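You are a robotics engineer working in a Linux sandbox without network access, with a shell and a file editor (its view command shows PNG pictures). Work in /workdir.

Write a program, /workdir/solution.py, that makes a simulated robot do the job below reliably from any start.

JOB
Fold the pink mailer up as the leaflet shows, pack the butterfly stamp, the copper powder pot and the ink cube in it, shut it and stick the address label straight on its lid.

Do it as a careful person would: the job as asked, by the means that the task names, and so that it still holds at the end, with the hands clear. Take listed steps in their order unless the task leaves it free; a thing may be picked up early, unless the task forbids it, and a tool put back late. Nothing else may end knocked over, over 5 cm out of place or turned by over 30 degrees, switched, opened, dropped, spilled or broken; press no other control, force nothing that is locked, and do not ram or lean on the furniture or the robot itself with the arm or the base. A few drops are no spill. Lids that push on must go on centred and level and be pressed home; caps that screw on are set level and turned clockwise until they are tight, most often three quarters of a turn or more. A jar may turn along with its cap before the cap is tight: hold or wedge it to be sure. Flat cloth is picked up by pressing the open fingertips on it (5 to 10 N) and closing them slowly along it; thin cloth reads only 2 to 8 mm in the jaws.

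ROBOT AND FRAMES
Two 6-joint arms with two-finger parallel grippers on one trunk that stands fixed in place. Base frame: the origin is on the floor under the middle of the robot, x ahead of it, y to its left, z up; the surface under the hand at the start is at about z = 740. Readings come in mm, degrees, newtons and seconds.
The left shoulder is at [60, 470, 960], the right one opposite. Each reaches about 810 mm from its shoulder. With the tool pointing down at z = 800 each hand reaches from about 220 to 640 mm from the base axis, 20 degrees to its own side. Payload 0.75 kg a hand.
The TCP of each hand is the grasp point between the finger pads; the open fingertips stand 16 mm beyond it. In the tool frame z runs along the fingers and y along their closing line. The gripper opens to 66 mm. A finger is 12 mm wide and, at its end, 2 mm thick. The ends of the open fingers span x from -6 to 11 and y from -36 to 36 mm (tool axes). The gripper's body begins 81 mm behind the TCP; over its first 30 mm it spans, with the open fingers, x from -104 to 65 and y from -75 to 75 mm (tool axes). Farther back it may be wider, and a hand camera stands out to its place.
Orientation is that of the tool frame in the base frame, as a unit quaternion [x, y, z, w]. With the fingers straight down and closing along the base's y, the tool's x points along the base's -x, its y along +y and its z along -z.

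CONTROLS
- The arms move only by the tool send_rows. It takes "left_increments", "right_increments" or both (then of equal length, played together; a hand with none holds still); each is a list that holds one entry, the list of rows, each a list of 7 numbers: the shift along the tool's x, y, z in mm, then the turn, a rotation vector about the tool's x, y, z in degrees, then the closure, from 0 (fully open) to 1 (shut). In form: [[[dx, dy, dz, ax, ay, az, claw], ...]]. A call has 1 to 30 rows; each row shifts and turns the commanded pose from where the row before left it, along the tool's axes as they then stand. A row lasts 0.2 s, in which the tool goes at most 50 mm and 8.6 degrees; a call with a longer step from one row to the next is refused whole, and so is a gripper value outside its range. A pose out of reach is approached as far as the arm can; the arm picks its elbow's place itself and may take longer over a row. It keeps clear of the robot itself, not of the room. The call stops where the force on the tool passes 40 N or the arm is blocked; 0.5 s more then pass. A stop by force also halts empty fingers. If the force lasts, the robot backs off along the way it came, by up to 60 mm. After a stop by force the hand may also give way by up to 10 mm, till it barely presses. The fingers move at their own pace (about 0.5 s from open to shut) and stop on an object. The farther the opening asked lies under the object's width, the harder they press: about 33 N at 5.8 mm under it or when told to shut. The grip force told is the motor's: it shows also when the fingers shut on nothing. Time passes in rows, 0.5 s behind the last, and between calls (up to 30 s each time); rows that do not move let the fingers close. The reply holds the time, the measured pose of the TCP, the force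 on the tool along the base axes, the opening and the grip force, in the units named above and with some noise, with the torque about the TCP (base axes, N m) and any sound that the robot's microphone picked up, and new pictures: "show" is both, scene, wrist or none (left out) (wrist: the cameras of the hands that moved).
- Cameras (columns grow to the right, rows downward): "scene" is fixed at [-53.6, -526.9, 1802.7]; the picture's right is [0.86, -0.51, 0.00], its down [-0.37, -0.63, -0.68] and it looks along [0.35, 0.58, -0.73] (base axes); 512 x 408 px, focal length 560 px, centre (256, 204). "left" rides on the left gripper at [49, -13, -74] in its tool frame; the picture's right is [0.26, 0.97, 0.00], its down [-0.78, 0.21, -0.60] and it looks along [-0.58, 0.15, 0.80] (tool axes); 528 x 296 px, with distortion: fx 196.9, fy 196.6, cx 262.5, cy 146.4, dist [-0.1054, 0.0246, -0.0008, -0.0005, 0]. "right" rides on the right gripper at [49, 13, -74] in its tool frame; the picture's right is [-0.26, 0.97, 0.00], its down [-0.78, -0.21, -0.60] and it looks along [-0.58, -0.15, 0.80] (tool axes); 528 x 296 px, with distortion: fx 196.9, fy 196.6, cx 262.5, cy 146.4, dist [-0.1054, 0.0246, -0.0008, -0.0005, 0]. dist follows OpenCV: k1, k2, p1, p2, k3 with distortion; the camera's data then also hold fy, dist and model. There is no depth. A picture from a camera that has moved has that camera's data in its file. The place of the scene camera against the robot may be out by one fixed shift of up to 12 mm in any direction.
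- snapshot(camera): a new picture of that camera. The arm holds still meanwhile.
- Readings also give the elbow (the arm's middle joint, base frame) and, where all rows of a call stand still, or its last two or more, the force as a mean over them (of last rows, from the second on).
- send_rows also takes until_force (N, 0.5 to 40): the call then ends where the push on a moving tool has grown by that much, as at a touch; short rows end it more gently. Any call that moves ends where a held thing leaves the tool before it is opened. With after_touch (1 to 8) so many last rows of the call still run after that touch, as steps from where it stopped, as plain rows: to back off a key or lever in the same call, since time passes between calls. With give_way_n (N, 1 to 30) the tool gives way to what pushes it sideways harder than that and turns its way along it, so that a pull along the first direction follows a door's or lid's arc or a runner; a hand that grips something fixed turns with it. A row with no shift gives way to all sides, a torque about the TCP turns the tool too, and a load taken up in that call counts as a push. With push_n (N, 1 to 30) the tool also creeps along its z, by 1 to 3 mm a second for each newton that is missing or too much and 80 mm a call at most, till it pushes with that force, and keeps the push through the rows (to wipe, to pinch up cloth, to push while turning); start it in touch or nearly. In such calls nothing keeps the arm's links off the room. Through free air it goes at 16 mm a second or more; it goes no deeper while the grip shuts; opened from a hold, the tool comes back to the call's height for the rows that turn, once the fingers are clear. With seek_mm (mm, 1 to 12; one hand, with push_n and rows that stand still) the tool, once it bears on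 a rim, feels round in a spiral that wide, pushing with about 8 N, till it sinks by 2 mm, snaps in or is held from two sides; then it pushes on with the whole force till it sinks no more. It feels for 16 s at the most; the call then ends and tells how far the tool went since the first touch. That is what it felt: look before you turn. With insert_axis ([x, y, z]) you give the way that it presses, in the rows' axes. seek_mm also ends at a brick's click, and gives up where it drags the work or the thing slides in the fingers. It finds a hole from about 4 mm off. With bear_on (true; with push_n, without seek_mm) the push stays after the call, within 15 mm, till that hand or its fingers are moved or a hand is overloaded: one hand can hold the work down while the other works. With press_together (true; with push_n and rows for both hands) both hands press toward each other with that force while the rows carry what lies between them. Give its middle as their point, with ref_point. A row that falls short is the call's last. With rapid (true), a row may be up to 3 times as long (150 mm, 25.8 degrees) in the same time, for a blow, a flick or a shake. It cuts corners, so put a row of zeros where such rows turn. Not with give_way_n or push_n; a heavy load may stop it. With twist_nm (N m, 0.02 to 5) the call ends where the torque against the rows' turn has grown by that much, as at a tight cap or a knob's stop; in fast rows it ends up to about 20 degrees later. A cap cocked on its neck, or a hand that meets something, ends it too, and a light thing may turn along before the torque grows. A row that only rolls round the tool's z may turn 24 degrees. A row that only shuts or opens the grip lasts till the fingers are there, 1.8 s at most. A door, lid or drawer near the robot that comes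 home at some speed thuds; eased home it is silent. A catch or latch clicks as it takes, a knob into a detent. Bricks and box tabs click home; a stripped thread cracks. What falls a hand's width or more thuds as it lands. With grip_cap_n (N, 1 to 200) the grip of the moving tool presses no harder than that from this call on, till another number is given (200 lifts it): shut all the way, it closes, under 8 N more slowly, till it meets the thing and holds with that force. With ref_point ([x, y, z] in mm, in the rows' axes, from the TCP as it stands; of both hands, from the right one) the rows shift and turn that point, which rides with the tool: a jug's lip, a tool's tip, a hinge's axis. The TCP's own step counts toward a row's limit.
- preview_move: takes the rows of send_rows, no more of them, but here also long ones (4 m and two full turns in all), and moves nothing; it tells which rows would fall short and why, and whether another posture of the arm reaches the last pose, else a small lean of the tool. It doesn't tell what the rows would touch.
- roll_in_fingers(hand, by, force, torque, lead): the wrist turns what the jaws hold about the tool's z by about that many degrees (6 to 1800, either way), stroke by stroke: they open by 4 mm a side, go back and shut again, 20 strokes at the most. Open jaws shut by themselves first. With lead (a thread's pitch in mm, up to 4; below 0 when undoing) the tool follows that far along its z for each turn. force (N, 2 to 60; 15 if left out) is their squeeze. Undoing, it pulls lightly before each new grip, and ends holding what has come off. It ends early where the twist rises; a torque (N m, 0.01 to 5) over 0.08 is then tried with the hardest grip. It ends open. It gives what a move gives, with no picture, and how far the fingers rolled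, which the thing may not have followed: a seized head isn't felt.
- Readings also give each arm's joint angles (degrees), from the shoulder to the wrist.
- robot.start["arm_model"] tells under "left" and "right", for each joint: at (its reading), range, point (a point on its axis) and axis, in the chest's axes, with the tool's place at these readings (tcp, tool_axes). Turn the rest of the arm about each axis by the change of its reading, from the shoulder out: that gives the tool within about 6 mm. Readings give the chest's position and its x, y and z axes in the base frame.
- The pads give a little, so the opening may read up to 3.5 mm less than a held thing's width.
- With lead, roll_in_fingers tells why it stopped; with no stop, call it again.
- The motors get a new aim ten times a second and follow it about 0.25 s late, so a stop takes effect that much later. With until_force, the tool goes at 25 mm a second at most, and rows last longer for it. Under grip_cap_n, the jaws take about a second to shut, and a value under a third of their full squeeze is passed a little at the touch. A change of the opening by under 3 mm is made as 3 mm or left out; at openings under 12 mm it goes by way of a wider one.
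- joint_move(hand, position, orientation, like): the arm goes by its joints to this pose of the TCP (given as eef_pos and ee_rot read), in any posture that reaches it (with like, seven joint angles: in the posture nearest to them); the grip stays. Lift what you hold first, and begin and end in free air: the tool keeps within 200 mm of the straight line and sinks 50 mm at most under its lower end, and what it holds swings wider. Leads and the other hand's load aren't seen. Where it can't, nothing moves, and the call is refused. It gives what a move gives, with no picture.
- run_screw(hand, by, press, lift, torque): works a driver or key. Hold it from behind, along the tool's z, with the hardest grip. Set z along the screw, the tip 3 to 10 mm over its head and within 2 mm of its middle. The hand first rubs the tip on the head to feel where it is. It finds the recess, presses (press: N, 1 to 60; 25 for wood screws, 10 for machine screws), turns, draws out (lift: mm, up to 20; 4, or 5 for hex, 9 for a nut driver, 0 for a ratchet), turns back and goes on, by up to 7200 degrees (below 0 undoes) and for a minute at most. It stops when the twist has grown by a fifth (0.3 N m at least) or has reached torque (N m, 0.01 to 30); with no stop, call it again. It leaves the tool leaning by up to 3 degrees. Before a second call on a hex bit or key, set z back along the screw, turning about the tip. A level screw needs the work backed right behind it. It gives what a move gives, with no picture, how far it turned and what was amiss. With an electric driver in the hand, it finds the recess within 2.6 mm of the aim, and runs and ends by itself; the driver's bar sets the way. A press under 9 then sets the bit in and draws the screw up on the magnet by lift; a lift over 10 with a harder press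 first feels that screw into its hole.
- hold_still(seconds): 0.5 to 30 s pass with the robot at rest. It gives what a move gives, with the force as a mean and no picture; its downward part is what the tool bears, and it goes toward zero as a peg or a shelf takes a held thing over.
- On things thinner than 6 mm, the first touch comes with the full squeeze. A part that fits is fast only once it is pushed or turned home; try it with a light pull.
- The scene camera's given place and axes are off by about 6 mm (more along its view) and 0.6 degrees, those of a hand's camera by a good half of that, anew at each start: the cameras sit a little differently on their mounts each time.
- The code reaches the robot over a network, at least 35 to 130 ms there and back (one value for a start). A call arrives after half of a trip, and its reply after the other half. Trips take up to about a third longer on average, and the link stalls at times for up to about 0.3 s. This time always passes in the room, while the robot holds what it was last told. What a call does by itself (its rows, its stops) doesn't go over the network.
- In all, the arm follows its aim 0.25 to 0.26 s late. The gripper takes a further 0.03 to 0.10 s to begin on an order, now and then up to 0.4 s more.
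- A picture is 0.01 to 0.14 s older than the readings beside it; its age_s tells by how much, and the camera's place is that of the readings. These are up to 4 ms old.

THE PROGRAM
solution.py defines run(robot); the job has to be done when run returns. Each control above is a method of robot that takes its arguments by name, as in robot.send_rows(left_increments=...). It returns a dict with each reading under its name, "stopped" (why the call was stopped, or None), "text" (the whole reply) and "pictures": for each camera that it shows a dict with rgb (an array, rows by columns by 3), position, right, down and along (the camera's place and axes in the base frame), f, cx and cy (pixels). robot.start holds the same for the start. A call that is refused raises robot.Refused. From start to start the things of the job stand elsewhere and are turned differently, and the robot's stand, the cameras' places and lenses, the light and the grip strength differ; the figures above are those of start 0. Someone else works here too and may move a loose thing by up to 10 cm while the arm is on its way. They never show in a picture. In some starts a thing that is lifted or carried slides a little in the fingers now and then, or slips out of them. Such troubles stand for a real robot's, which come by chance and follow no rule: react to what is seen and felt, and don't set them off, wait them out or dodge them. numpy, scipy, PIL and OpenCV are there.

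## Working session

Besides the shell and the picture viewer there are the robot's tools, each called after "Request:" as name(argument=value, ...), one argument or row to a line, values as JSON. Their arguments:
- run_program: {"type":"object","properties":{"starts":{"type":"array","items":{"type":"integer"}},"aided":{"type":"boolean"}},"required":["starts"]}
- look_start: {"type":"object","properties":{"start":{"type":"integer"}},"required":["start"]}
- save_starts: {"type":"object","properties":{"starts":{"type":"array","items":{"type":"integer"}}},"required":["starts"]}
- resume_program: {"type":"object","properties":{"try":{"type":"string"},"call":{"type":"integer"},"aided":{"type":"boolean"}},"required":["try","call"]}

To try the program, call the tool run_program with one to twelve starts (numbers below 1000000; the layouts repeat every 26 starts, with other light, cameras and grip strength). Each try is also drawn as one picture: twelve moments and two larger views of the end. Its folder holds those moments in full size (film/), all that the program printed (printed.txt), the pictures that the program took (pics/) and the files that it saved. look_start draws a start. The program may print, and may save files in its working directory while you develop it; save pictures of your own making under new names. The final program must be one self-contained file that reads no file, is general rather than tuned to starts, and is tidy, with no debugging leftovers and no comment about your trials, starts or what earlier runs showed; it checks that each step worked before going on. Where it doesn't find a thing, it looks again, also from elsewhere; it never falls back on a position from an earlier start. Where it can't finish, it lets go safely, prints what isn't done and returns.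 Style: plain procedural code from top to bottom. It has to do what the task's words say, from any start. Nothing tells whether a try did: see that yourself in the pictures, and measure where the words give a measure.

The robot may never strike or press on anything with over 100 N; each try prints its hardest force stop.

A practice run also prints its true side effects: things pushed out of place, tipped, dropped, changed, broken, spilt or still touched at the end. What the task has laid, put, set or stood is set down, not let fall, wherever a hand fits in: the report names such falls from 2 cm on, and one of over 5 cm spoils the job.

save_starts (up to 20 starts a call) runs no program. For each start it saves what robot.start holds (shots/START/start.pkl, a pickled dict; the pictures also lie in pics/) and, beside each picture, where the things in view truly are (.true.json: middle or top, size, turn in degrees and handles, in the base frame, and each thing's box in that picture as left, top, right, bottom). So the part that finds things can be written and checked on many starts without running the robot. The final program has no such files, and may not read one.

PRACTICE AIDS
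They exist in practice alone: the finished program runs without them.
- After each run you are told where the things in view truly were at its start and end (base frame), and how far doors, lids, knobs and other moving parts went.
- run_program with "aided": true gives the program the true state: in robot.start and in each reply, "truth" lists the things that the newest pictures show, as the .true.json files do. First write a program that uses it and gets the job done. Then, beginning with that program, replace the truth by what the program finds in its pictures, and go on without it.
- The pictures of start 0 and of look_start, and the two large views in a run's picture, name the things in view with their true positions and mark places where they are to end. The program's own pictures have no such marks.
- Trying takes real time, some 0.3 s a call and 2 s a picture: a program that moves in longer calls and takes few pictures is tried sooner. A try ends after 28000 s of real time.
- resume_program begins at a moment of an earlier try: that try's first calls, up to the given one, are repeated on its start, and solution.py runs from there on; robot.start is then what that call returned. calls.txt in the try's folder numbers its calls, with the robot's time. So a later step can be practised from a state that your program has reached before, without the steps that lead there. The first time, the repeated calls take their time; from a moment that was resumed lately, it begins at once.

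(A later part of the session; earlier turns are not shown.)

```bash
cd /workdir && sed -n 470,930p src/c_job.py
```

```text
        return np.r_[middle - v * heading(yaw + angle + 90)[:2], yaw + angle]

    card = np.vstack([card_points({}, turned(a)) for a in np.linspace(0, turn, 2 + int(abs(turn) / 15))])
    keys = [item for a in (first, first + turn) for item in drag_keys(middle, a, reach).items()]
    free = best_shift(keys, card, S['seen'], middle)[0][:2]
    S['place'] = turned(turn) + np.r_[free, 0]
    final = np.zeros(2) if v else best_place('left')[0][:2]
    way = [(middle, first), (middle + free, first), (middle + free, first + 1.1 * turn + 2 * np.sign(turn)),
           (middle + free + final, first + turn)]
    for h, k in drag_keys(middle, first, reach, 12).items():
        descend(h, k)
    rows = [drag_keys(middle, first, reach, z, press) for z, press in ((9, 0), (6, 0), (CARD, 0), (CARD, 4), (CARD, 7), (CARD, 10))]
    for (p0, a0), (p1, a1) in zip(way, way[1:]):
        n = int(max(np.linalg.norm(p1 - p0) / 5, abs(a1 - a0) / 2.5)) + 1
        rows += [drag_keys(p0 + f * (p1 - p0), a0 + f * (a1 - a0), reach, CARD, 10) for f in np.arange(1, n + 1) / n]
    rows += [drag_keys(*way[-1], reach, z, press) for z, press in ((CARD, 5), (CARD, 0), (10, 0), (25, 0))]
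    play({h: solve(h, [row[h] for row in rows]) for h in HANDS})
    S['place'] = turned(turn / 2 if v else turn) + np.r_[free + final, 0]
    return False


# ---------------------------------------------------------------- folding the tray

def fold_back_ear(h):
    """Lift a back ear by the friction of a finger on its edge and fold it flat over, so that it springs back to upright."""
    o, name = other(h), h + ' back ear'

    def ear(angle, radius, lead=0, tilt=8, width=66):
        return key(side_arc(h, 84.8, 74, angle, radius) + lead, sideways(h, tilt), width, finger=1)

    pin(o, -SIDE[h] * 34, 42, sideways(o, 20), h)
    look()
    inward = heading(S['place'][2] + 90 + 90 * SIDE[h])
    descend(h, ear(0, 54.4, 8 * UP))
    if S['fold'][name] < 18:
        lead = give(h, 9 * inward) * [1, 1, 0.6]
        glide(h, [ear(0, 54.4, -2.5 * UP), ear(0, 48.4, -2 * UP), ear(0, 48.4, lead - 2 * UP)], 2)
        glide(h, [ear(a, 48.4, lead - 2 * UP) for a in range(5, 56, 5)], 3)
        glide(h, [ear(50, 62.4), ear(25, 60.4), ear(8, 56.4)])
    glide(h, [ear(a, 48.4, 4 * inward - min(14, 48.4 * sin(a) - 6) * UP, 8, 66 - 36 * (a - 25) / 65) for a in np.linspace(25, 90, 9)]
          + [ear(a, 34, 2 * UP, 8 + 17 * (a - 90) / 90, 30) for a in np.linspace(105, 180, 8)], 6)
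    glide(h, [ear(a, 34 + (180 - a) / 4, 0, 25, 30) for a in np.linspace(165, 90, 6)], 8)
    S['fold'][name] = 91
    look(name)
    return S['fold'][name] > 78


def fold_back_wall():
    """Break the back wall's crease by its standing ear: partly where the flat blank has room, then fully."""
    h, o = 'left', 'right'
    stage, angle, R = ('back', 64, sideways(o, 28, 6)) if S['fold']['back'] < 19 else ('front', 87, facing(o, 16))
    pin(o, 55, -22, R, stage, 15)
    look('back')
    pinch(h, 'low ear', ear_key(S['fold']['back'], 'low ear', 33), 1)
    turn_ear(angle, 2, 5)
    turn_ear(angle / 2 - 2, 1)
    aside(h)
    S['fold']['back'] = angle / 2 - 5
    look('back')
    return S['fold']['back'] > 33


def start_front_wall():
    """Rock the base up by the back wall, get a finger under the front wall and give that its first fold."""
    h = 'right'
    aside('left')
    look('base', 'back')
    rest = S['fold']['back']
    pinch('left', 'low ear', ear_key(rest - S['fold']['base'], 'low ear', 33), 4)
    aside(h)
    turn_ear(rest - 18, 4)
    S['fold'].update(back=rest, base=18)
    look('base', 'back')
    descend(h, under_key(-112, 45, 20, 56))
    glide(h, [under_key(-106, 10, 26), under_key(-78, 8, 34)], 8)
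    let_go('left')
    pin('left', -10, 0, sideways('left', 33), force=20)
    keys = [key(front_arc(22, a, min(42, 28 + a / 5)) + 2 * UP, lean(105 + a / 4, 38 - a / 8, -90), 66 - a / 3, finger=1)
            for a in np.linspace(30, 102, 6)]
    glide(h, keys, 6)
    glide(h, [key(front_arc(22, a, r), keys[-1][1], 40, finger=1) for a, r in ((60, 46), (42, 56), (42, 70))], 8)
    S['fold']['front'] = 42
    look('front', 'back')
    return S['fold']['front'] > 28


def fold_front_wall():
    """Fold the front wall flat onto the base, so that it springs back to upright."""
    h = 'right'
    R = sideways(h)
    pin('left', -10, 33, sideways('left', 30, 9), 'front', 20)
    look()
    descend(h, key(at(14, -108, 20), R, 0))
    glide(h, [key(front_arc(14, a, 54, -7) - 14 * UP, R) for a in (42, 55, 70, 85)]
          + [key(front_arc(14, a, 44, -4) + 2 * UP, R) for a in np.linspace(100, 180, 7)])
    glide(h, [key(aimed(h)[0], R, 0, 8)], 3)
    glide(h, [key(front_arc(14, a, 44 + (180 - a) / 4), R) for a in np.linspace(165, 90, 6)], 8)
    S['fold'].update({'front': 87, 'left front ear': -30, 'right front ear': -30})
    look('front', 'left front ear', 'right front ear')
    return S['fold']['front'] > 76


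def fold_front_ear(h):
    """Sweep a front ear round against the wall, which the other hand keeps leaning out a little."""
    s, o, name = SIDE[h], other(h), h + ' front ear'
    pin(o, 0, -29, sideways(o, 28), h + ' ear')
    glide(o, [key(aimed(o)[0], sideways(o, 28, 5), 0, S[o]['press'])], 3, 3)
    look('front')
    R = sweep_key(h, 0)[1]
    descend(h, key(at(s * 108, -106, 70), R, 0), 100)
    glide(h, [key(at(s * 108, -96, 16), R)], 15, free=True)
    glide(h, [sweep_key(h, a) for a in np.r_[-40:36:15, 50:163:16]])
    glide(h, [sweep_key(h, 135, 20), sweep_key(h, 110, 45), sweep_key(h, 90, 80)], 8)
    S['fold'][name] = 85
    look(name, 'front')
    return S['fold'][name] > 72


def right_front_wall():
    """Nudge the front wall upright."""
    h = 'left'
    R = sideways(h, 24, 15)
    pin('right', 5, 5, sideways('right', 28))
    look()
    descend(h, key(at(-45, -80, 44), R, 0))
    glide(h, [key(at(-45, -51, 44), R)], 3)
    glide(h, [key(at(-45, -72, 48), R), key(at(-50, -72, 100), R)], 10)
    S['fold']['front'] = 88
    look('front')
    return S['fold']['front'] > 77


def hold_for(h):
    """Have the other hand hold the mailer while this one works on its side: by the back ear, or by the finished side."""
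    o = other(h)
    if h == 'left' and not S[o]['holds']:
        pinch(o, 'wall', wall_key(o, 24), 8, 75)
        make_room(o, 'left side')
    if h == 'right' and not S[o]['holds']:
        pin(o, 5, 5, sideways(o, 28), 'right side')
        aside(o)
        look('back')
        pinch(o, 'high ear', ear_key(S['fold']['back'], 'high ear', 33), 6)
    set_back_wall(82)
    look()


def set_back_wall(angle):
    """Until the right side locks it, the back wall leans back for that side to pass the lid, then stands square."""
    if not S['locked']:
        turn_ear(angle, 11)


def heel(h, angle):
    """Tip the mailer about its lower edge on the side of the hand that holds it."""
    (p, R), edge = aimed(h), at(SIDE[h] * 88, 0)
    Q = rotv(np.radians(SIDE[h] * angle) * heading(S['place'][2] + 90))
    glide(h, [key(edge + Q @ (p - edge), Q @ R, None, S[h]['press'])], 3, 2)


def crease_side(h):
    """Get a finger under a side, stand its outer wall against the ears and break the crease on top of it."""
    creases = [h + ' outer', h + ' top', h + ' inner']

    def about_foot(angle, radius):
        return side_key(h, 88.2 + radius * cos(angle), 1.4 + radius * sin(angle), np.interp(angle, (45, 88), (30, 15)), 66, 1)

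    def about_top(angle, radius, lead=0):
        u, z = 88.2 - radius * sin(angle) - lead * cos(angle), 54.4 + radius * cos(angle) - lead * sin(angle)
        return side_key(h, u, z, 15, np.interp(angle, (40, 70, 95), (66, 42, 10)), 1)

    hold_for(h)
    S['clicked'] = False
    heel(other(h), 6.5)
    descend(h, side_key(h, 208, 10, 30, 66, 1))
    glide(h, [side_key(h, 187, 10, 30, 66, 1)])
    probe('heeled')
    heel(other(h), -6.5)
    glide(h, [about_foot(a, r) for a, r in ((15, 98), (30, 96), (45, 94), (60, 90), (75, 84), (88, 79))])
    probe('up')
    glide(h, [about_top(a, r, 9) for a, r in ((10, 25), (40, 27), (70, 31))], 4)
    probe('70')
    set_back_wall(95)
    glide(h, [about_top(a, r, 6) for a, r in ((95, 35), (118, 40))], 4)
    probe('118')
    glide(h, [about_top(90, 40), about_top(55, 42)] + [side_key(h, u, z, 15, 50, 1) for u, z in ((90, 92), (135, 90), (150, 120))], 8)
    S['fold'].update(zip(creases, (40, 48, 8)))
    look(*creases)
    return S['fold'][creases[1]] + S['fold'][creases[2]] > 35


def press_side(h):
    """From a pinch on a rolled side, push its inner wall down, then press on its top."""
    grip(h, 0, grip_cap_n=10)
    p, R = where(h)
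    for press in (10, 18):
        glide(h, [key(p, R, 0, press)], 3)
    glide(h, [key(where(h)[0], R, 0)], 3)
    u = (where(h)[0] - at(0, 0)) @ heading(S['place'][2])
    grip(h, 33, grip_cap_n=200)
    rise(h, 75)
    probe('free')
    p, R = at(u - SIDE[h] * 1.5, -16, 57), facing(h)
    settle(h, key(p + 12 * UP, R, 5))
    for press in (13, 22):
        glide(h, [key(p, R, 5, press)], 3)
    rise(h, 75)


def roll_side(h):
    """Stand an outer wall up, curl its inner wall over the ears and bring the tab to its slot."""
    creases = [h + ' outer', h + ' top', h + ' inner']
    hold_for(h)
    outer, top, inner = [S['fold'][name] for name in creases]
    if top + inner < 80:
        descend(h, side_key(h, 160, 60, 15, 14), 130)
        glide(h, [side_key(h, 88.2 + 76 * cos(a), 1.4 + 76 * sin(a), 15, min(a - 40, 50)) for a in np.linspace(55, 108, 6)]
              + [side_key(h, 57, 60, 15, 50)])
    else:  # the side is hooked over already: the trailing finger stands it up
        keys = [side_key(h, 90 + 54 * cos(a) - 9 * sin(tilt) + gap, 54 * sin(a) - 8 * cos(tilt), tilt, 66, 1)
                for a, tilt, gap in zip(np.linspace(outer, 90, 4), (10, 18, 26, 34), (8, 0, 0, -2))]
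        descend(h, keys[0], 120)
        glide(h, keys[1:] + [side_key(h, 46, 62, 20, 50)], 4)
    probe('over')
    set_back_wall(95)
    glide(h, [side_key(h, 51, 45, 15, 50), side_key(h, 52, 27, 7, 39), side_key(h, 57, 14, 0, 34), side_key(h, 61, 11, 0, 30)], 3)
    probe('curl')
    for rock in (5, 9):  # leaning the hand lifts the inner wall, so that its tab can slide over the base
        z = where(h, fingertip(aimed(h)[1], S[h]['width'], -1))[0][2] - TABLE
        glide(h, [side_key(h, u, z + tilt / 4, tilt, width) for u, tilt, width in ((62, 0, 29), (71, 0.8 * rock, 17), (78, rock, 6), (80, 0, 0))], 2, 2)
        grip(h, 0)
        probe('pinch')
        if S[h]['width'] < 12:
            break
    if not 5 < S[h]['width'] < 13:
        raise Failed('the inner wall has not come round')
    press_side(h)
    S['fold'].update(dict.fromkeys(creases, 90))
    look(*creases)
    return S['fold'][creases[0]] > 80 and S['fold'][creases[1]] + S['fold'][creases[2]] > 160


def latch_side(h):
    """Squeeze and press a rolled side until its tab has clicked home."""
    if not S['clicked']:
        descend(h, wall_key(h, 24), 75)
        grip(h, 0)
        press_side(h)
        look()
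    if S['clicked'] and not S['locked']:
        S['locked'] = True
        let_go(other(h), 22, 12)
    return S['clicked']


# ---------------------------------------------------------------- packing and shutting

def place_tray():
    """Slide the tray to where it is packed, shut and labelled."""
    h = 'right'
    for _ in range(3):
        if not S[h]['holds']:
            look()
            if abs(wrap(S['place'][2] + 90)) < 7 and np.linalg.norm(best_place('tray')[0]) < 16:
                return True
            pinch(h, 'wall', wall_key(h, 24), 8, 75)
        make_room(h, 'tray')
        let_go(h)
    return False


def pack(name):
    h = 'left'
    (u, v), height = ITEMS[name]['goal'], ITEMS[name]['grip'] + 67
    if packed(name):
        return True
    if not place_tray():
        return False
    gate = key(at(-200, -35, height), packed_key(name)[1])
    descend(h, over(gate, 100))
    turned = pick_up(name)
    descend(h, gate, height)
    locate(())
    goal = packed_key(name)
    glide(h, [key(at(u, -25, height), goal[1])], 15, 7, True)
    settle(h, over(goal, height - 4))
    set_down(goal)
    S['seen'][name] = at(u, v, CARD + ITEMS[name]['size'][2]), S['place'][2] + 90 + turned
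    glide(h, [key(at(u, -20, 90), goal[1], 66)], 15, 7, True)
    found = spot(name, h)
    glide(h, [over(gate, 100)], 20, 7, True)
    return (found or search(name)) and packed(name)


def packed(name):
    """Whether a thing stands in the tray; from then on it goes where the tray goes."""
    u, v, z = (S['seen'][name][0] - at(0, 0)) @ Rz(S['place'][2])
    if abs(u) < 55 and abs(v) < 32 and z < 50:
        del S['seen'][name]
    return name not in S['seen']


def fold_wing(h):
    descend(h, wing_key(h, -40, 38), 170)
    glide(h, [wing_key(h, a) for a in np.r_[-15:166:15, 175]])
    grip(h, 0)


def leave_wing(h):
    glide(h, [wing_key(h, a, r) for a, r in ((175, 30), (150, 30), (120, 30), (90, 30), (55, 36), (40, 60))], 8)
    rise(h, 170)
    S['fold'][h + ' wing'] = 100


def fold_lid_flaps():
    """Fold both wings and the tuck flap of the upright lid, one hand always holding the lid."""
    h = 'right'
    if not place_tray():
        return False
    pinch(h, 'lid', key(at(10, LID, 134), sideways(h, 35, roll=180), 40), 6, 225)
    probe('lid')
    fold_wing('left')
    probe('Lwing')
    glide('left', [key(*aimed('left'), 0, 6)], 3)
    let_go(h, 30, 110)
    fold_wing(h)
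    probe('Rwing')
    leave_wing(h)
    descend(h, tuck_key(-35, 42), 225)
    glide(h, [tuck_key(a) for a in (-15, 0, 15, 30, 45, 60, 75, 90, 105, 118, 130)])
    probe('tuck')
    glide(h, [tuck_key(a, r) for a, r in ((100, 36), (70, 38), (40, 42), (20, 70))], 8)
    S['fold']['tuck'] = 55
    leave_wing('left')
    look('left wing', 'right wing', 'tuck', 'lid')
    return min(S['fold']['left wing'], S['fold']['right wing']) > 86 and S['fold']['tuck'] > 35


def shut_lid():
    """Break the lid's crease, then bring the lid down with one finger on it and one holding the tuck flap in."""
    h, o = 'right', 'left'
    span = np.array([cos(28), sin(28)])

    def on_flap(lid, tuck, lead):
        return vee_key(on_tuck(lid, tuck, 33), on_tuck(lid, tuck, 33) + 40 * span, lead)

    def on_both(lid, tuck, depth, lead):
        return vee_key(on_tuck(lid, tuck, depth), on_lid(lid, 76), lead)

    def on_top(lid, radius, lead=(0, 0), press=0):
        return vee_key(on_lid(lid, radius) - 60 * span, on_lid(lid, radius), lead, press)

    R = sideways(o, 35)
    descend(o, key(at(-86, 5, 68), R, 0), 130)
    glide(o, [key(at(-86, 5, 56), R), key(at(-86, 5, 56), R, 0, 20)], 3)
    look()
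    clear = vee_key(np.array([-20, 146]), np.array([-20, 146]) + 10 * span)
    if S['fold']['lid'] < 30:
        descend(h, key(at(130, 82, 140), lid_key(0)[1], 0), 140)
        glide(h, [lid_key(-19)], 15, free=True)
        glide(h, [lid_key(a) for a in range(0, 81, 10)], 7)
        probe('lid80')
        glide(h, [lid_key(a) for a in (65, 50, 36)] + [clear], 8)
    else:
        descend(h, clear, 200)
    glide(h, [on_flap(38, 50, (0, 0))], 8)
    glide(h, [on_flap(48, 55, (0, -2)), on_flap(55, 64, (1, -3)), on_flap(56, 80, (4, -3)), on_both(55, 98, 32, (7, -2)),
              on_both(55, 109, 31, (9, -2)), on_both(65, 108, 30, (9, -3)), on_both(76, 106, 25, (9, -4))], 4)
    probe('vee')
    glide(h, [on_top(78, 80, (0, -4))], 2)
    glide(h, [on_top(90, 82, (0, -2)), on_top(90, 82, press=12)], 3)
    rise(h, 130)
    rise(o, 130)
    S['fold'].update(lid=90, tuck=90)
    look('lid', 'tuck')
    return S['fold']['lid'] > 85 and S['fold']['tuck'] > 80


# ---------------------------------------------------------------- the label

def label_key(y, z, width, tilt=None):
    """The right hand's lower fingertip at a place along the label in the feeder."""
    middle, yaw = S['seen'][LABEL]
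    return key(middle + y * heading(yaw + 90) + z * UP, hand_axes(yaw + 90, tilt or S['label tilt'], -90), width, finger=1)


def take_label():
    """Pinch the end of the label that stands out of the feeder and peel it off."""
    h = 'right'
    room = {tilt: min(8, hand_room(h, label_key(-62, -12, 40, tilt), [])[0]) - 0.2 * abs(tilt - 45) for tilt in range(36, 55, 3)}
    S['label tilt'] = max(room, key=room.get)
    descend(h, label_key(-66, 45, 40), 170)
    if not spot(LABEL, h) and not search(LABEL):
        return False
    descend(h, label_key(-62, -12, 40), 100)
    glide(h, [label_key(-36, -12, 40)], 4)
    glide(h, [label_key(-33, -6, 25), label_key(-32, 0, 8)], 2)
    grip(h, 0)
    glide(h, [label_key(-30, 20, 0), label_key(-35, 45, 0), label_key(-60, 80, 0)], 3)
    return True


def stick_label():
    """Set the label's far end on the lid, lay it down toward the front and press it on all over."""
    h, o = 'right', 'left'
    R = sideways(o, 30)
    look()
    if not take_label():
        return False
    descend(h, over(lay_key(52, 74), 130), 150)
    settle(h, over(lay_key(52, 74), 122))
    glide(h, [lay_key(a, r) for a, r in ((52, 74), (48, 73.8), (40, 73.5), (30, 73), (20, 72.5), (12, 72), (6, 72))], 3)
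    descend(o, key(at(LABEL_U, 35, 70), R, 0))
    glide(o, [key(at(LABEL_U, 35, 56), R), key(at(LABEL_U, 35, 56), R, 0, 4)], 3)
    glide(h, [lay_key(6, 72, 16), lay_key(4, 72, 16, 12), lay_key(6, 72, 16, 24)], 2)
    aside(h)
    for u, v in [(u, v) for v in (30, 0, -30) for u in (0, -22, 22)]:
        p = at(LABEL_U + u, v, 56)
        glide(o, [key(aimed(o)[0], R), key(aimed(o)[0] + 10 * UP, R), key(p + 10 * UP, R), key(p, R), key(p, R, 0, 5)], 4)
    rise(o)
    look()
    S['seen'][LABEL] = at(LABEL_U, 0, 56), S['place'][2]
    return spot(LABEL, h) or spot(LABEL, o)


# ---------------------------------------------------------------- the job

def steps():
    """What has to be done, in order: its name, how often to try, the function and its arguments."""
    todo = [('find the things', 3, survey), ('clear a space for folding', 3, clear_space), ('turn the blank', 10, turn_blank)]
    todo += [('fold the %s back ear' % h, 3, fold_back_ear, h) for h in HANDS]
    todo += [('fold the back wall', 4, fold_back_wall), ('lift the front wall', 3, start_front_wall), ('fold the front wall', 3, fold_front_wall)]
    todo += [('fold the %s front ear' % h, 3, fold_front_ear, h) for h in HANDS[::-1]]
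    todo += [('set the front wall upright', 3, right_front_wall)]
    for h in HANDS[::-1]:
        todo += [('crease the %s side' % h, 3, crease_side, h), ('roll the %s side over' % h, 4, roll_side, h),
                 ('latch the %s side' % h, 4, latch_side, h)]
    todo += [('pack the ' + name, 4, pack, name) for name in ITEMS]
    return todo + [('fold the flaps of the lid', 3, fold_lid_flaps), ('shut the lid', 3, shut_lid), ('stick the label on', 1, stick_label)]


def run(robot):
    setup(robot)
    todo = steps()
    try:
        while todo:
            what, tries, act, *args = todo[0]
            attempt(what, act, *args, tries=tries)
            todo.pop(0)
    except (Failed, robot.Refused) as trouble:
        print('Stopped: %s. Not done: %s.' % (trouble, '; '.join(step[0] for step in todo)))
        for h in sorted(HANDS, key=lambda h: S[h]['press']):
            back_off(h)
```

```bash
cd /workdir && cat src/dev.py && cat tmp/vlib.py && cat mk.sh && cat tmp/ed.py
```

```text
# ================================================================ development hooks
import pickle, sys, os, time
np.set_printoptions(precision=1, suppress=True, linewidth=200)
CK, UPTO, USE = None, None, set()
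NAMES = {'front wall': 'front', 'back wall': 'back', 'tuck flap': 'tuck', 'lid': 'lid'}
for _h in HANDS:
    NAMES.update({_h + ' outer wall': _h + ' outer', _h + ' wall top': _h + ' top', _h + ' inner wall': _h + ' inner', _h + ' lid wing': _h + ' wing',
                  _h + ' front ear': _h + ' front ear', _h + ' back ear': _h + ' back ear'})
def short(n):
    for a, b in {'left ': 'L', 'right ': 'R', 'front ear': 'fe', 'back ear': 'be', 'front': 'F', 'back': 'B', 'outer': 'out', 'inner': 'in', 'base': 'T'}.items():
        n = n.replace(a, b)
    return n
def note(*a):
    if 'MOCK' not in globals():
        with open('notes.txt', 'a') as f:
            print('%4d' % S['robot'].n, *a, file=f)
def dump(name, rec):
    if 'MOCK' not in globals():
        with open(name, 'ab') as f:
            pickle.dump(rec, f)
def local(h, point=TIP):
    return ((where(h, point)[0] - at(0, 0, 0)) @ Rz(S['place'][2])).round(1)
def callers():
    f, names = sys._getframe(1), []
    while f:
        names.append('%s:%d' % (f.f_code.co_name, f.f_lineno) if f.f_back and f.f_back.f_code.co_name == 'counted' else f.f_code.co_name); f = f.f_back
    return '<'.join(n for n in names[:names.index('counted')] if n not in ('take', 'play', 'send', 'g', 'check', 'send_rows', '<dictcomp>')) if 'counted' in names else ''
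class Counter:
    def __init__(s, robot, n=0):
        s.robot, s.n, s.start, s.Refused, s.truth = robot, n, robot.start, robot.Refused, {}
    def __getattr__(s, k):
        f = getattr(s.robot, k)
        def g(*a, **kw):
            s.n += 1
            r = f(*a, **kw)
            if k == 'snapshot':
                s.truth = {t['name']: t for t in r.get('truth', [])}
            return r
        return g
_take = take
def take(reply):
    _take(reply)
    if 'cmd' in S['left'] and 'MOCK' not in globals():
        extra = [x for x in reply.get('text', '').split('\n') if not re.match(r'(left|right)[_ ]|t:|chest|truth|stops so far', x) and 'picture' not in x]
        if extra:
            note('TEXT', str(extra)[:200])
        rec = dict(n=S['robot'].n, t=reply['t'], by=callers())
        for h in HANDS:
            a = S[h]
            Y = Rz(S['place'][2]) if 'place' in S else np.eye(3)
            rec[h] = dict(q=a['q'].copy(), aim=a['aim'].copy(), press=a['press'], F=np.array(reply[h + '_wrist_force']) @ Y, w=a['width'],
                          off=(where(h)[0] - aimed(h)[0]) @ Y, tip=local(h) if 'place' in S else where(h)[0])
        dump('log.pkl', rec)
    return reply
_view = view
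def view(h):
    pic = _view(h)
    pic['truth'], pic['n'] = S['robot'].truth, S['robot'].n
    pic['others'] = {k: (S[k]['q'].copy(), S[k]['width']) for k in HANDS}
    return pic
def gauge(p, yaw):
    """Truth frame -> calibrated frame."""
    a, b = S.get('gauge', (np.zeros(3), np.zeros(3)))
    d = Rz(b[2] - a[2]) @ [p[0] - a[0], p[1] - a[1], 0]
    return np.array([b[0] + d[0], b[1] + d[1], p[2]]), yaw + b[2] - a[2]
def true_state(T):
    fold = {NAMES[n[12:]]: t['now'] for n, t in T.items() if n[12:] in NAMES and 'now' in t}
    t = T.get('pink mailer')
    if t is None:
        return None, fold
    yaws = [t['yaw']]
    for n, k in (('right outer wall', 90), ('left outer wall', -90), ('front wall', 180), ('back wall', 0)):
        w = T.get('pink mailer ' + n)
        if w:
            a = np.degrees(np.arctan2(w['axis'][1], w['axis'][0])) + k
            yaws.append(t['yaw'] + (a - t['yaw'] + 90) % 180 - 90)
    yaw = np.mean(yaws)
    fold['base'] = t['tilt']
    p, yaw = gauge(np.array(t['centre']) - 51.5 * (1 - cos(t['tilt'])) * heading(yaw + 90), yaw)
    return np.r_[p[:2], yaw], fold
def scene_truth():
    S['robot'].snapshot(camera='scene')
    return S['robot'].truth
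def describe(place, fold):
    return '%s %s' % (np.round(place), ' '.join('%s=%.0f' % (short(n), a) for n, a in fold.items() if abs(a) > 1.5))
def packed_pic(pic):
    return dict({k: v for k, v in pic.items() if k not in ('rgb', 'rays')}, png=cv2.imencode('.png', pic['rgb'])[1])
def context():
    return dict(n=S['robot'].n, by=callers(), arms={h: {k: v for k, v in S[h].items()} for h in HANDS}, gauge=S.get('gauge'), place=np.copy(S.get('place')), fold=dict(S['fold']), seen=dict(S['seen']))
REAL = {k: globals().get(k) for k in ('locate', 'spot', 'search', 'overview', 'calibrate')}
def locate(creases):
    if 'MOCK' in globals():
        S['fold']['back'] = max(S['fold']['back'], 36 * (S['fold']['back'] > 31))
        return
    pics = [view(h) for h in HANDS]
    T = dict(pics[0]['truth'], **pics[1]['truth'])
    place, fold = true_state(T)
    if place is None or any(n not in fold for n in PANELS if n != 'tuck' and 'wing' not in n) or any(n not in fold for n in creases):
        T = dict(scene_truth(), **T)
        place, fold = true_state(T)
    dump('data.pkl', dict(context(), kind='locate', creases=tuple(creases), pics=[packed_pic(p) for p in pics], T=T))
    moved = place - S['place'] if place is not None else None
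    if place is not None:
        S['place'] = place
    S['fold'].update(fold)
    note(describe(S['place'], fold), '| moved', moved, '| unknown', ' '.join(short(n) for n in PANELS if n not in fold and 'wing' not in n and n != 'tuck'), '|', callers().split('<')[-1])
def probe(tag):
    if 'MOCK' in globals():
        return
    T = scene_truth()
    place, fold = true_state(T)
    note('  probe %-7s' % tag, describe(place - S['place'] if place is not None else 0, fold), '|',
         *['%s off %s w%.1f' % (h[0], ((where(h)[0] - aimed(h)[0]) @ Rz(S['place'][2])).round(), S[h]['width']) for h in HANDS], 'CLICK' * S['clicked'])
def true_thing(T, name):
    t = T[name]
    return gauge(np.array(t['centre']) + [0, 0, t['size'][2] / 2], t['yaw'])
def spot(name, h):
    if 'MOCK' in globals():
        return True
    pic = view(h)
    dump('data.pkl', dict(context(), kind='spot', name=name, pics=[packed_pic(pic)], T=pic['truth']))
    if name not in pic['truth']:
        return False
    before = S['seen'][name][0]
    S['seen'][name] = true_thing(pic['truth'], name)
    note('spot', name, S['seen'][name], 'tilt', pic['truth'][name]['tilt'], 'moved', S['seen'][name][0] - before, 'in box', (S['seen'][name][0] - at(0, 0)) @ Rz(S['place'][2]), wrap(S['seen'][name][1] - S['place'][2]))
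    return True
def search(name):
    if 'MOCK' in globals():
        return True
    T = scene_truth()
    if name not in T:
        T = S['first']
    S['seen'][name] = true_thing(T, name)
    return True
def overview():
    if 'MOCK' in globals():
        T = {t['name']: t for t in S['robot'].start['truth']}
        S['seen'] = {n: true_thing(T, n) for n in list(ITEMS) + [LABEL]}
    else:
        r = S['robot'].snapshot(camera='scene')
        T = dict({t['name']: t for t in S['robot'].start['truth']}, **S['robot'].truth)
        pics = [view(h) for h in HANDS]
        for p in pics:
            T = dict(T, **p['truth'])
        dump('data.pkl', dict(context(), kind='overview', pics=[packed_pic(p) for p in [dict(r['pictures']['scene'])] + pics], T=T))
    S['first'] = T
    S.pop('gauge', None)
    S['place'] = true_state(T)[0]
    return True
def calibrate(pics):
    if 'MOCK' in globals():
        return True
    dump('data.pkl', dict(context(), kind='survey', pics=[packed_pic(p) for p in pics], T=S['first']))
    true = S['place'].copy()
    ok = REAL['calibrate'](pics)
    S['gauge'] = true, S['place'].copy()
    note('gauge', S['place'] - true)
    return ok
_attempt = attempt
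def run(robot):
    first, t0 = 0, time.time()
    if CK:
        import base64
        d = pickle.loads(base64.b64decode(CK))
        S.clear(); S.update(d['S']); first = d['k'] + 1
        S['robot'] = Counter(robot, d['n'])
    else:
        setup(Counter(robot))
    for k, (what, tries, act, *args) in list(enumerate(steps()))[first:]:
        count = [0]
        def counted(*a):
            count[0] += 1
            return act(*a)
        note('== %d %s' % (k, what))
        try:
            attempt(what, counted, *args, tries=tries)
        except Failed as e:
            print('FAILED step %d %s at call %d: %s' % (k, e, S['robot'].n, describe(S.get('place', 0), S['fold'])))
            return
        if count[0] > 1 + (act in (turn_blank, fold_back_wall)):
            print('step %d (%s) took %d tries' % (k, what, count[0]))
        if 'MOCK' not in globals():
            keep = {a: v for a, v in S.items() if a not in ('robot', 'reply')}
            pickle.dump(dict(S=keep, k=k, n=S['robot'].n), open('ck_%02d.pkl' % k, 'wb'))
        if k == UPTO:
            break
    print('ended after step %d, call %d, %.0f s real' % (k, S['robot'].n, time.time() - t0))
import sys, pickle, glob, time, numpy as np, cv2
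sys.path.insert(0,'/workdir/tmp')
from data import load as load_run
G={'__name__':'sol'}
src=''.join(open('/workdir/src/%s.py'%n).read() for n in ('a_motion','b_vision','c_job','dev'))
exec(compile(src,'sol','exec'),G)
globals().update({k:v for k,v in G.items() if not k.startswith('__')})
def enter(r):
    S.clear(); S.update(r['arms']); S.update(place=np.array(r['place']),fold=dict(r['fold']),seen=dict(r['seen']))
    if r['gauge'] is not None: S['gauge']=r['gauge']
def truths(D):
    """best guess of the true place and fold at each locate record"""
    out={}; last={}
    for i,r in enumerate(D):
        if r['kind']!='locate': continue
        enter(r); place,fold=true_state(r['T'])
        out[i]=(place if place is not None else r['place'], dict(r['fold'],**fold), set(fold))
    return out
def mont(items,cols,out,sc=1):
    ims=[]
    for t,im in items:
        im=np.ascontiguousarray(im[...,::-1]); im=cv2.resize(im,None,fx=sc,fy=sc,interpolation=cv2.INTER_AREA if sc<1 else cv2.INTER_NEAREST); cv2.putText(im,t,(4,14),0,0.5,(0,255,255),1); ims.append(im)
    H=max(i.shape[0] for i in ims);W=max(i.shape[1] for i in ims)
    ims=[cv2.copyMakeBorder(i,0,H-i.shape[0],0,W-i.shape[1],0) for i in ims]
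    while len(ims)%cols: ims.append(ims[0]*0)
    cv2.imwrite(out,np.vstack([np.hstack(ims[i:i+cols]) for i in range(0,len(ims),cols)]))
RUNS=sorted(d.split('/')[-2] for d in glob.glob('/workdir/runs/*/data.pkl'))
#!/bin/bash
# mk.sh [upto] [checkpoint] : dev build
cd /workdir; cat src/a_motion.py src/b_vision.py src/c_job.py src/dev.py > solution.py
[ -n "$1" ] && echo "UPTO = $1" >> solution.py
if [ -n "$2" ]; then echo "CK = '$(base64 -w0 $2)'" >> solution.py; python3 -c "import pickle,sys; d=pickle.load(open('$2','rb')); print('resume at call', d['n'])"; fi
python3 -m py_compile solution.py
import re
def load(n): return open('/workdir/src/%s.py'%n).read()
def save(n,s): open('/workdir/src/%s.py'%n,'w').write(s)
def rep(s,a,b):
    assert s.count(a)==1,(s.count(a),a); return s.replace(a,b)
def fn(s,name,new):
    """replace a top-level function"""
    m=re.search(r'^def %s\(.*?(?=^\S|\Z)'%name,s[:],re.S|re.M) 
    i=s.index('def %s('%name) if s.startswith('def %s('%name) else s.index('\ndef %s('%name)+1
    m=re.compile(r'^\S',re.M).search(s,s.index('\n',i)+1); j=m.start() if m else len(s)
    return s[:i]+(new.strip('\n')+'\n\n\n' if new.strip() else '')+s[j:]
```

```bash
cd /workdir && cat tmp/data.py && ls runs | tail -30 && cat tmp/mockall.sh && cat tmp/v1.py | head -50
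```

```text
import pickle, glob, cv2, numpy as np
def load(run):
    d=glob.glob(f'/workdir/runs/{run}*')[0]; f=open(d+'/data.pkl','rb'); out=[]
    while True:
        try: r=pickle.load(f)
        except EOFError: return out
        for p in r['pics']: p['rgb']=cv2.imdecode(p.pop('png'),1)
        out.append(r)
056_start5
057_start5
058_start5
059_start5
060_start5
061_start0
061_start14
061_start16
061_start7
062_start0
062_start13
062_start14
062_start16
062_start5
062_start7
063_start0
063_start13
063_start14
063_start16
063_start5
063_start7
064_start5
065_start0
065_start14
065_start15
065_start16
065_start19
065_start2
065_start5
065_start8
#!/bin/bash
cd /workdir; ./mk.sh; python3 dev/mock.py 0 1 2 3 4 5 6 7 8 9 10 11 12 > tmp/mockA.txt 2>&1 &
python3 dev/mock.py 13 14 15 16 17 18 19 20 21 22 23 24 25 > tmp/mockB.txt 2>&1; wait
cat tmp/mockA.txt tmp/mockB.txt | sed -e 's/crease_side r other 0,\? \?//' -e 's/crease_side l other 3//' -e 's/ calls.*//' -e 's/ L(.* F(/ F(/' | grep -v '^ *$' | uniq | cut -c1-170 | head -${1:-50}
from vlib import *
for run in RUNS:
    if not run.startswith('065'): continue
    D=load_run(run); TR=truths(D)
    for h in HANDS:
        F={0:[],1:[],2:[]}
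        for i,(place,fold,known) in TR.items():
            r=D[i]; enter(r)
            if S[h]['press'] or i%2: continue
            pic=r['pics'][HANDS.index(h)]; pic['pose']=camera(pic); pic['all rays']=pixel_rays(pic)
            t=time.time(); card,out=draw_mailer(pic,panel_frames(fold,place)); dt=time.time()-t
            L=np.log(cv2.GaussianBlur(pic['rgb'].astype(np.float32),(0,0),0.7)+6)
            f=np.dstack([L[...,2]+0.6*L[...,0]-1.6*L[...,1],L[...,0]-L[...,1],pic['rgb'].max(-1)/np.percentile(pic['rgb'].max(-1),85)])
            lit=cv2.erode((f[...,2]>0.3).astype(np.uint8),np.ones((5,5)))>0
            er=lambda m:(cv2.erode(m.astype(np.uint8),np.ones((5,5)))>0)&lit
            near=cv2.dilate((card>0.5).astype(np.uint8),np.ones((41,41)))>0
            F[0].append(f[er(card<0.1)&near]); F[1].append(f[er((card>0.9)&(out<0.1))]); F[2].append(f[er(out>0.9)])
        print(run[4:],h[0],*['| '+' '.join('%.2f/%.2f/%.2f'%tuple(np.percentile(np.vstack(F[c])[:,j],[10,50,90])) for j in range(2 if c<2 else 3)) for c in range(3)])
print(dt)
```

```bash
cd /workdir; ls shots | head -40; ls shots/0 shots/0/pics 2>/dev/null
```

```text
0
1
10
11
12
13
14
15
16
17
18
19
2
20
21
22
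23
24
25
3
4
5
6
7
8
9
shots/0:
pics
start.pkl

shots/0/pics:
000_left.json
000_left.png
000_left.true.json
000_right.json
000_right.png
000_right.true.json
000_scene.json
000_scene.png
000_scene.true.json
```

```bash
cd /workdir && tmp/mockall.sh 40
```

```text
Still running in the background as job /tmp/bash_jobs.1000/2eb65e411353 (pid 10962).
```

```bash
cd /workdir; cat /tmp/bash_jobs.1000/2eb65e411353/rc /tmp/bash_jobs.1000/2eb65e411353/stdout 2>&1 | cut -c1-170 | head -50; ps aux | grep mock | head; wc -l tmp/mockA.txt tmp/mockB.txt
```

```text
0
 0 F(390,120|9) Rear(395,130|15) Lear(385,110|5) Rside(400,140|13) Lside(355,-15|11) tray(385,45|1)
      fold_front_ear l jump -32, , stick_label r q6 0, stick_label r stand 3
 1 F(395,5|14) Rear(395,5|15) Lear(395,5|15) Rside(405,55|14) Lside(405,-55|14) tray(405,5|14)
 2 F(395,115|14) Rear(395,115|15) Lear(395,80|14) Rside(415,90|14) Lside(415,-55|14) tray(405,5|14)
 3 F(395,90|14) Rear(395,90|15) Lear(395,90|13) Rside(395,90|12) Lside(405,-55|14) tray(405,5|14)
      fold_front_ear l jump 2, 
 4 F(395,55|14) Rear(395,55|15) Lear(395,55|15) Rside(415,90|14) Lside(395,-45|13) tray(400,5|16)
 5 F(395,25|14) Rear(395,25|14) Lear(395,25|14) Rside(395,25|11) Lside(405,-55|14) tray(405,5|14)
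 6 F(395,25|14) Rear(395,25|15) Lear(395,25|15) Rside(405,55|14) Lside(405,-55|14) tray(405,5|14)
 7 
   !! step 2 (turn the blank) took 6 tries F(395,-5|10) Rear(395,-5|14) Lear(395,-5|15) Rside(405,45|13) Lside(405,-55|14) tray(405,5|14)
      fold_back_wall r stand 2, 
 8 MOVE stamp F(390,-15|10) Rear(390,-15|12) Lear(400,-15|17) Rside(405,50|12) Lside(405,-55|14) tray(405,5|14)
 9 MOVE stamp F(395,15|14) Rear(395,15|15) Lear(395,15|15) Rside(395,15|10) Lside(405,-55|14) tray(405,5|14)
10 F(395,-5|15) Rear(395,-5|19) Lear(400,-5|15) Rside(385,65|13) Lside(405,-55|14) tray(405,5|14)
11 F(395,20|14) Rear(395,20|15) Lear(395,20|15) Rside(395,20|11) Lside(405,-55|14) tray(405,5|14)
12 F(395,45|14) Rear(395,45|15) Lear(395,45|15) Rside(395,45|13) Lside(405,-55|14) tray(405,5|14)
13 F(395,50|14) Rear(395,50|15) Lear(395,50|15) Rside(395,50|13) Lside(400,-50|13) tray(400,5|16)
14 F(395,5|14) Rear(395,5|14) Lear(395,5|14) Rside(370,10|11) Lside(405,-55|14) tray(405,5|14)
15 
   !! step 2 (turn the blank) took 7 tries F(395,40|10) Rear(395,40|15) Lear(395,40|15) Rside(410,105|13) Lside(410,-55|14) tray(405,5|14)
      , pack l leaflet -14
16 MOVE stamp F(395,0|9) Rear(400,0|16) Lear(400,0|20) Rside(395,25|13) Lside(405,-55|14) tray(405,5|14)
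      fold_back_wall r stand 2, 
17 F(395,70|14) Rear(395,70|15) Lear(395,70|15) Rside(410,125|13) Lside(375,-30|12) tray(400,5|16)
18 F(395,55|14) Rear(395,55|15) Lear(395,55|15) Rside(410,60|14) Lside(410,-55|14) tray(405,5|14)
19 F(395,115|10) Rear(395,115|15) Lear(395,95|12) Rside(380,150|11) Lside(350,-20|12) tray(385,20|9)
      fold_front_ear l jump -13, , stick_label r stand 3
20 F(395,0|14) Rear(395,0|15) Lear(395,0|15) Rside(380,35|13) Lside(405,-55|14) tray(405,5|14)
21 F(395,30|14) Rear(395,30|15) Lear(395,30|15) Rside(395,30|12) Lside(405,-55|14) tray(405,5|14)
22 F(395,50|14) Rear(395,50|15) Lear(395,50|15) Rside(425,125|10) Lside(380,-35|13) tray(400,5|16)
23 MOVE stamp F(395,0|14) Rear(395,0|15) Lear(395,0|15) Rside(360,5|11) Lside(405,-55|14) tray(405,5|14)
24 F(395,85|14) Rear(395,85|15) Lear(395,85|13) Rside(395,85|12) Lside(400,-50|13) tray(400,5|16)
      fold_front_ear l jump 3, 
25 F(395,80|14) Rear(395,80|15) Lear(395,80|14) Rside(395,80|12) Lside(405,-55|14) tray(405,5|14)
agent    11495  0.0  0.0   4320  2648 ?        S    10:07   0:00 grep mock
  27 tmp/mockA.txt
  27 tmp/mockB.txt
  54 total
```

```bash
cd /workdir && ./mk.sh && echo ok
```

```text
ok
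```

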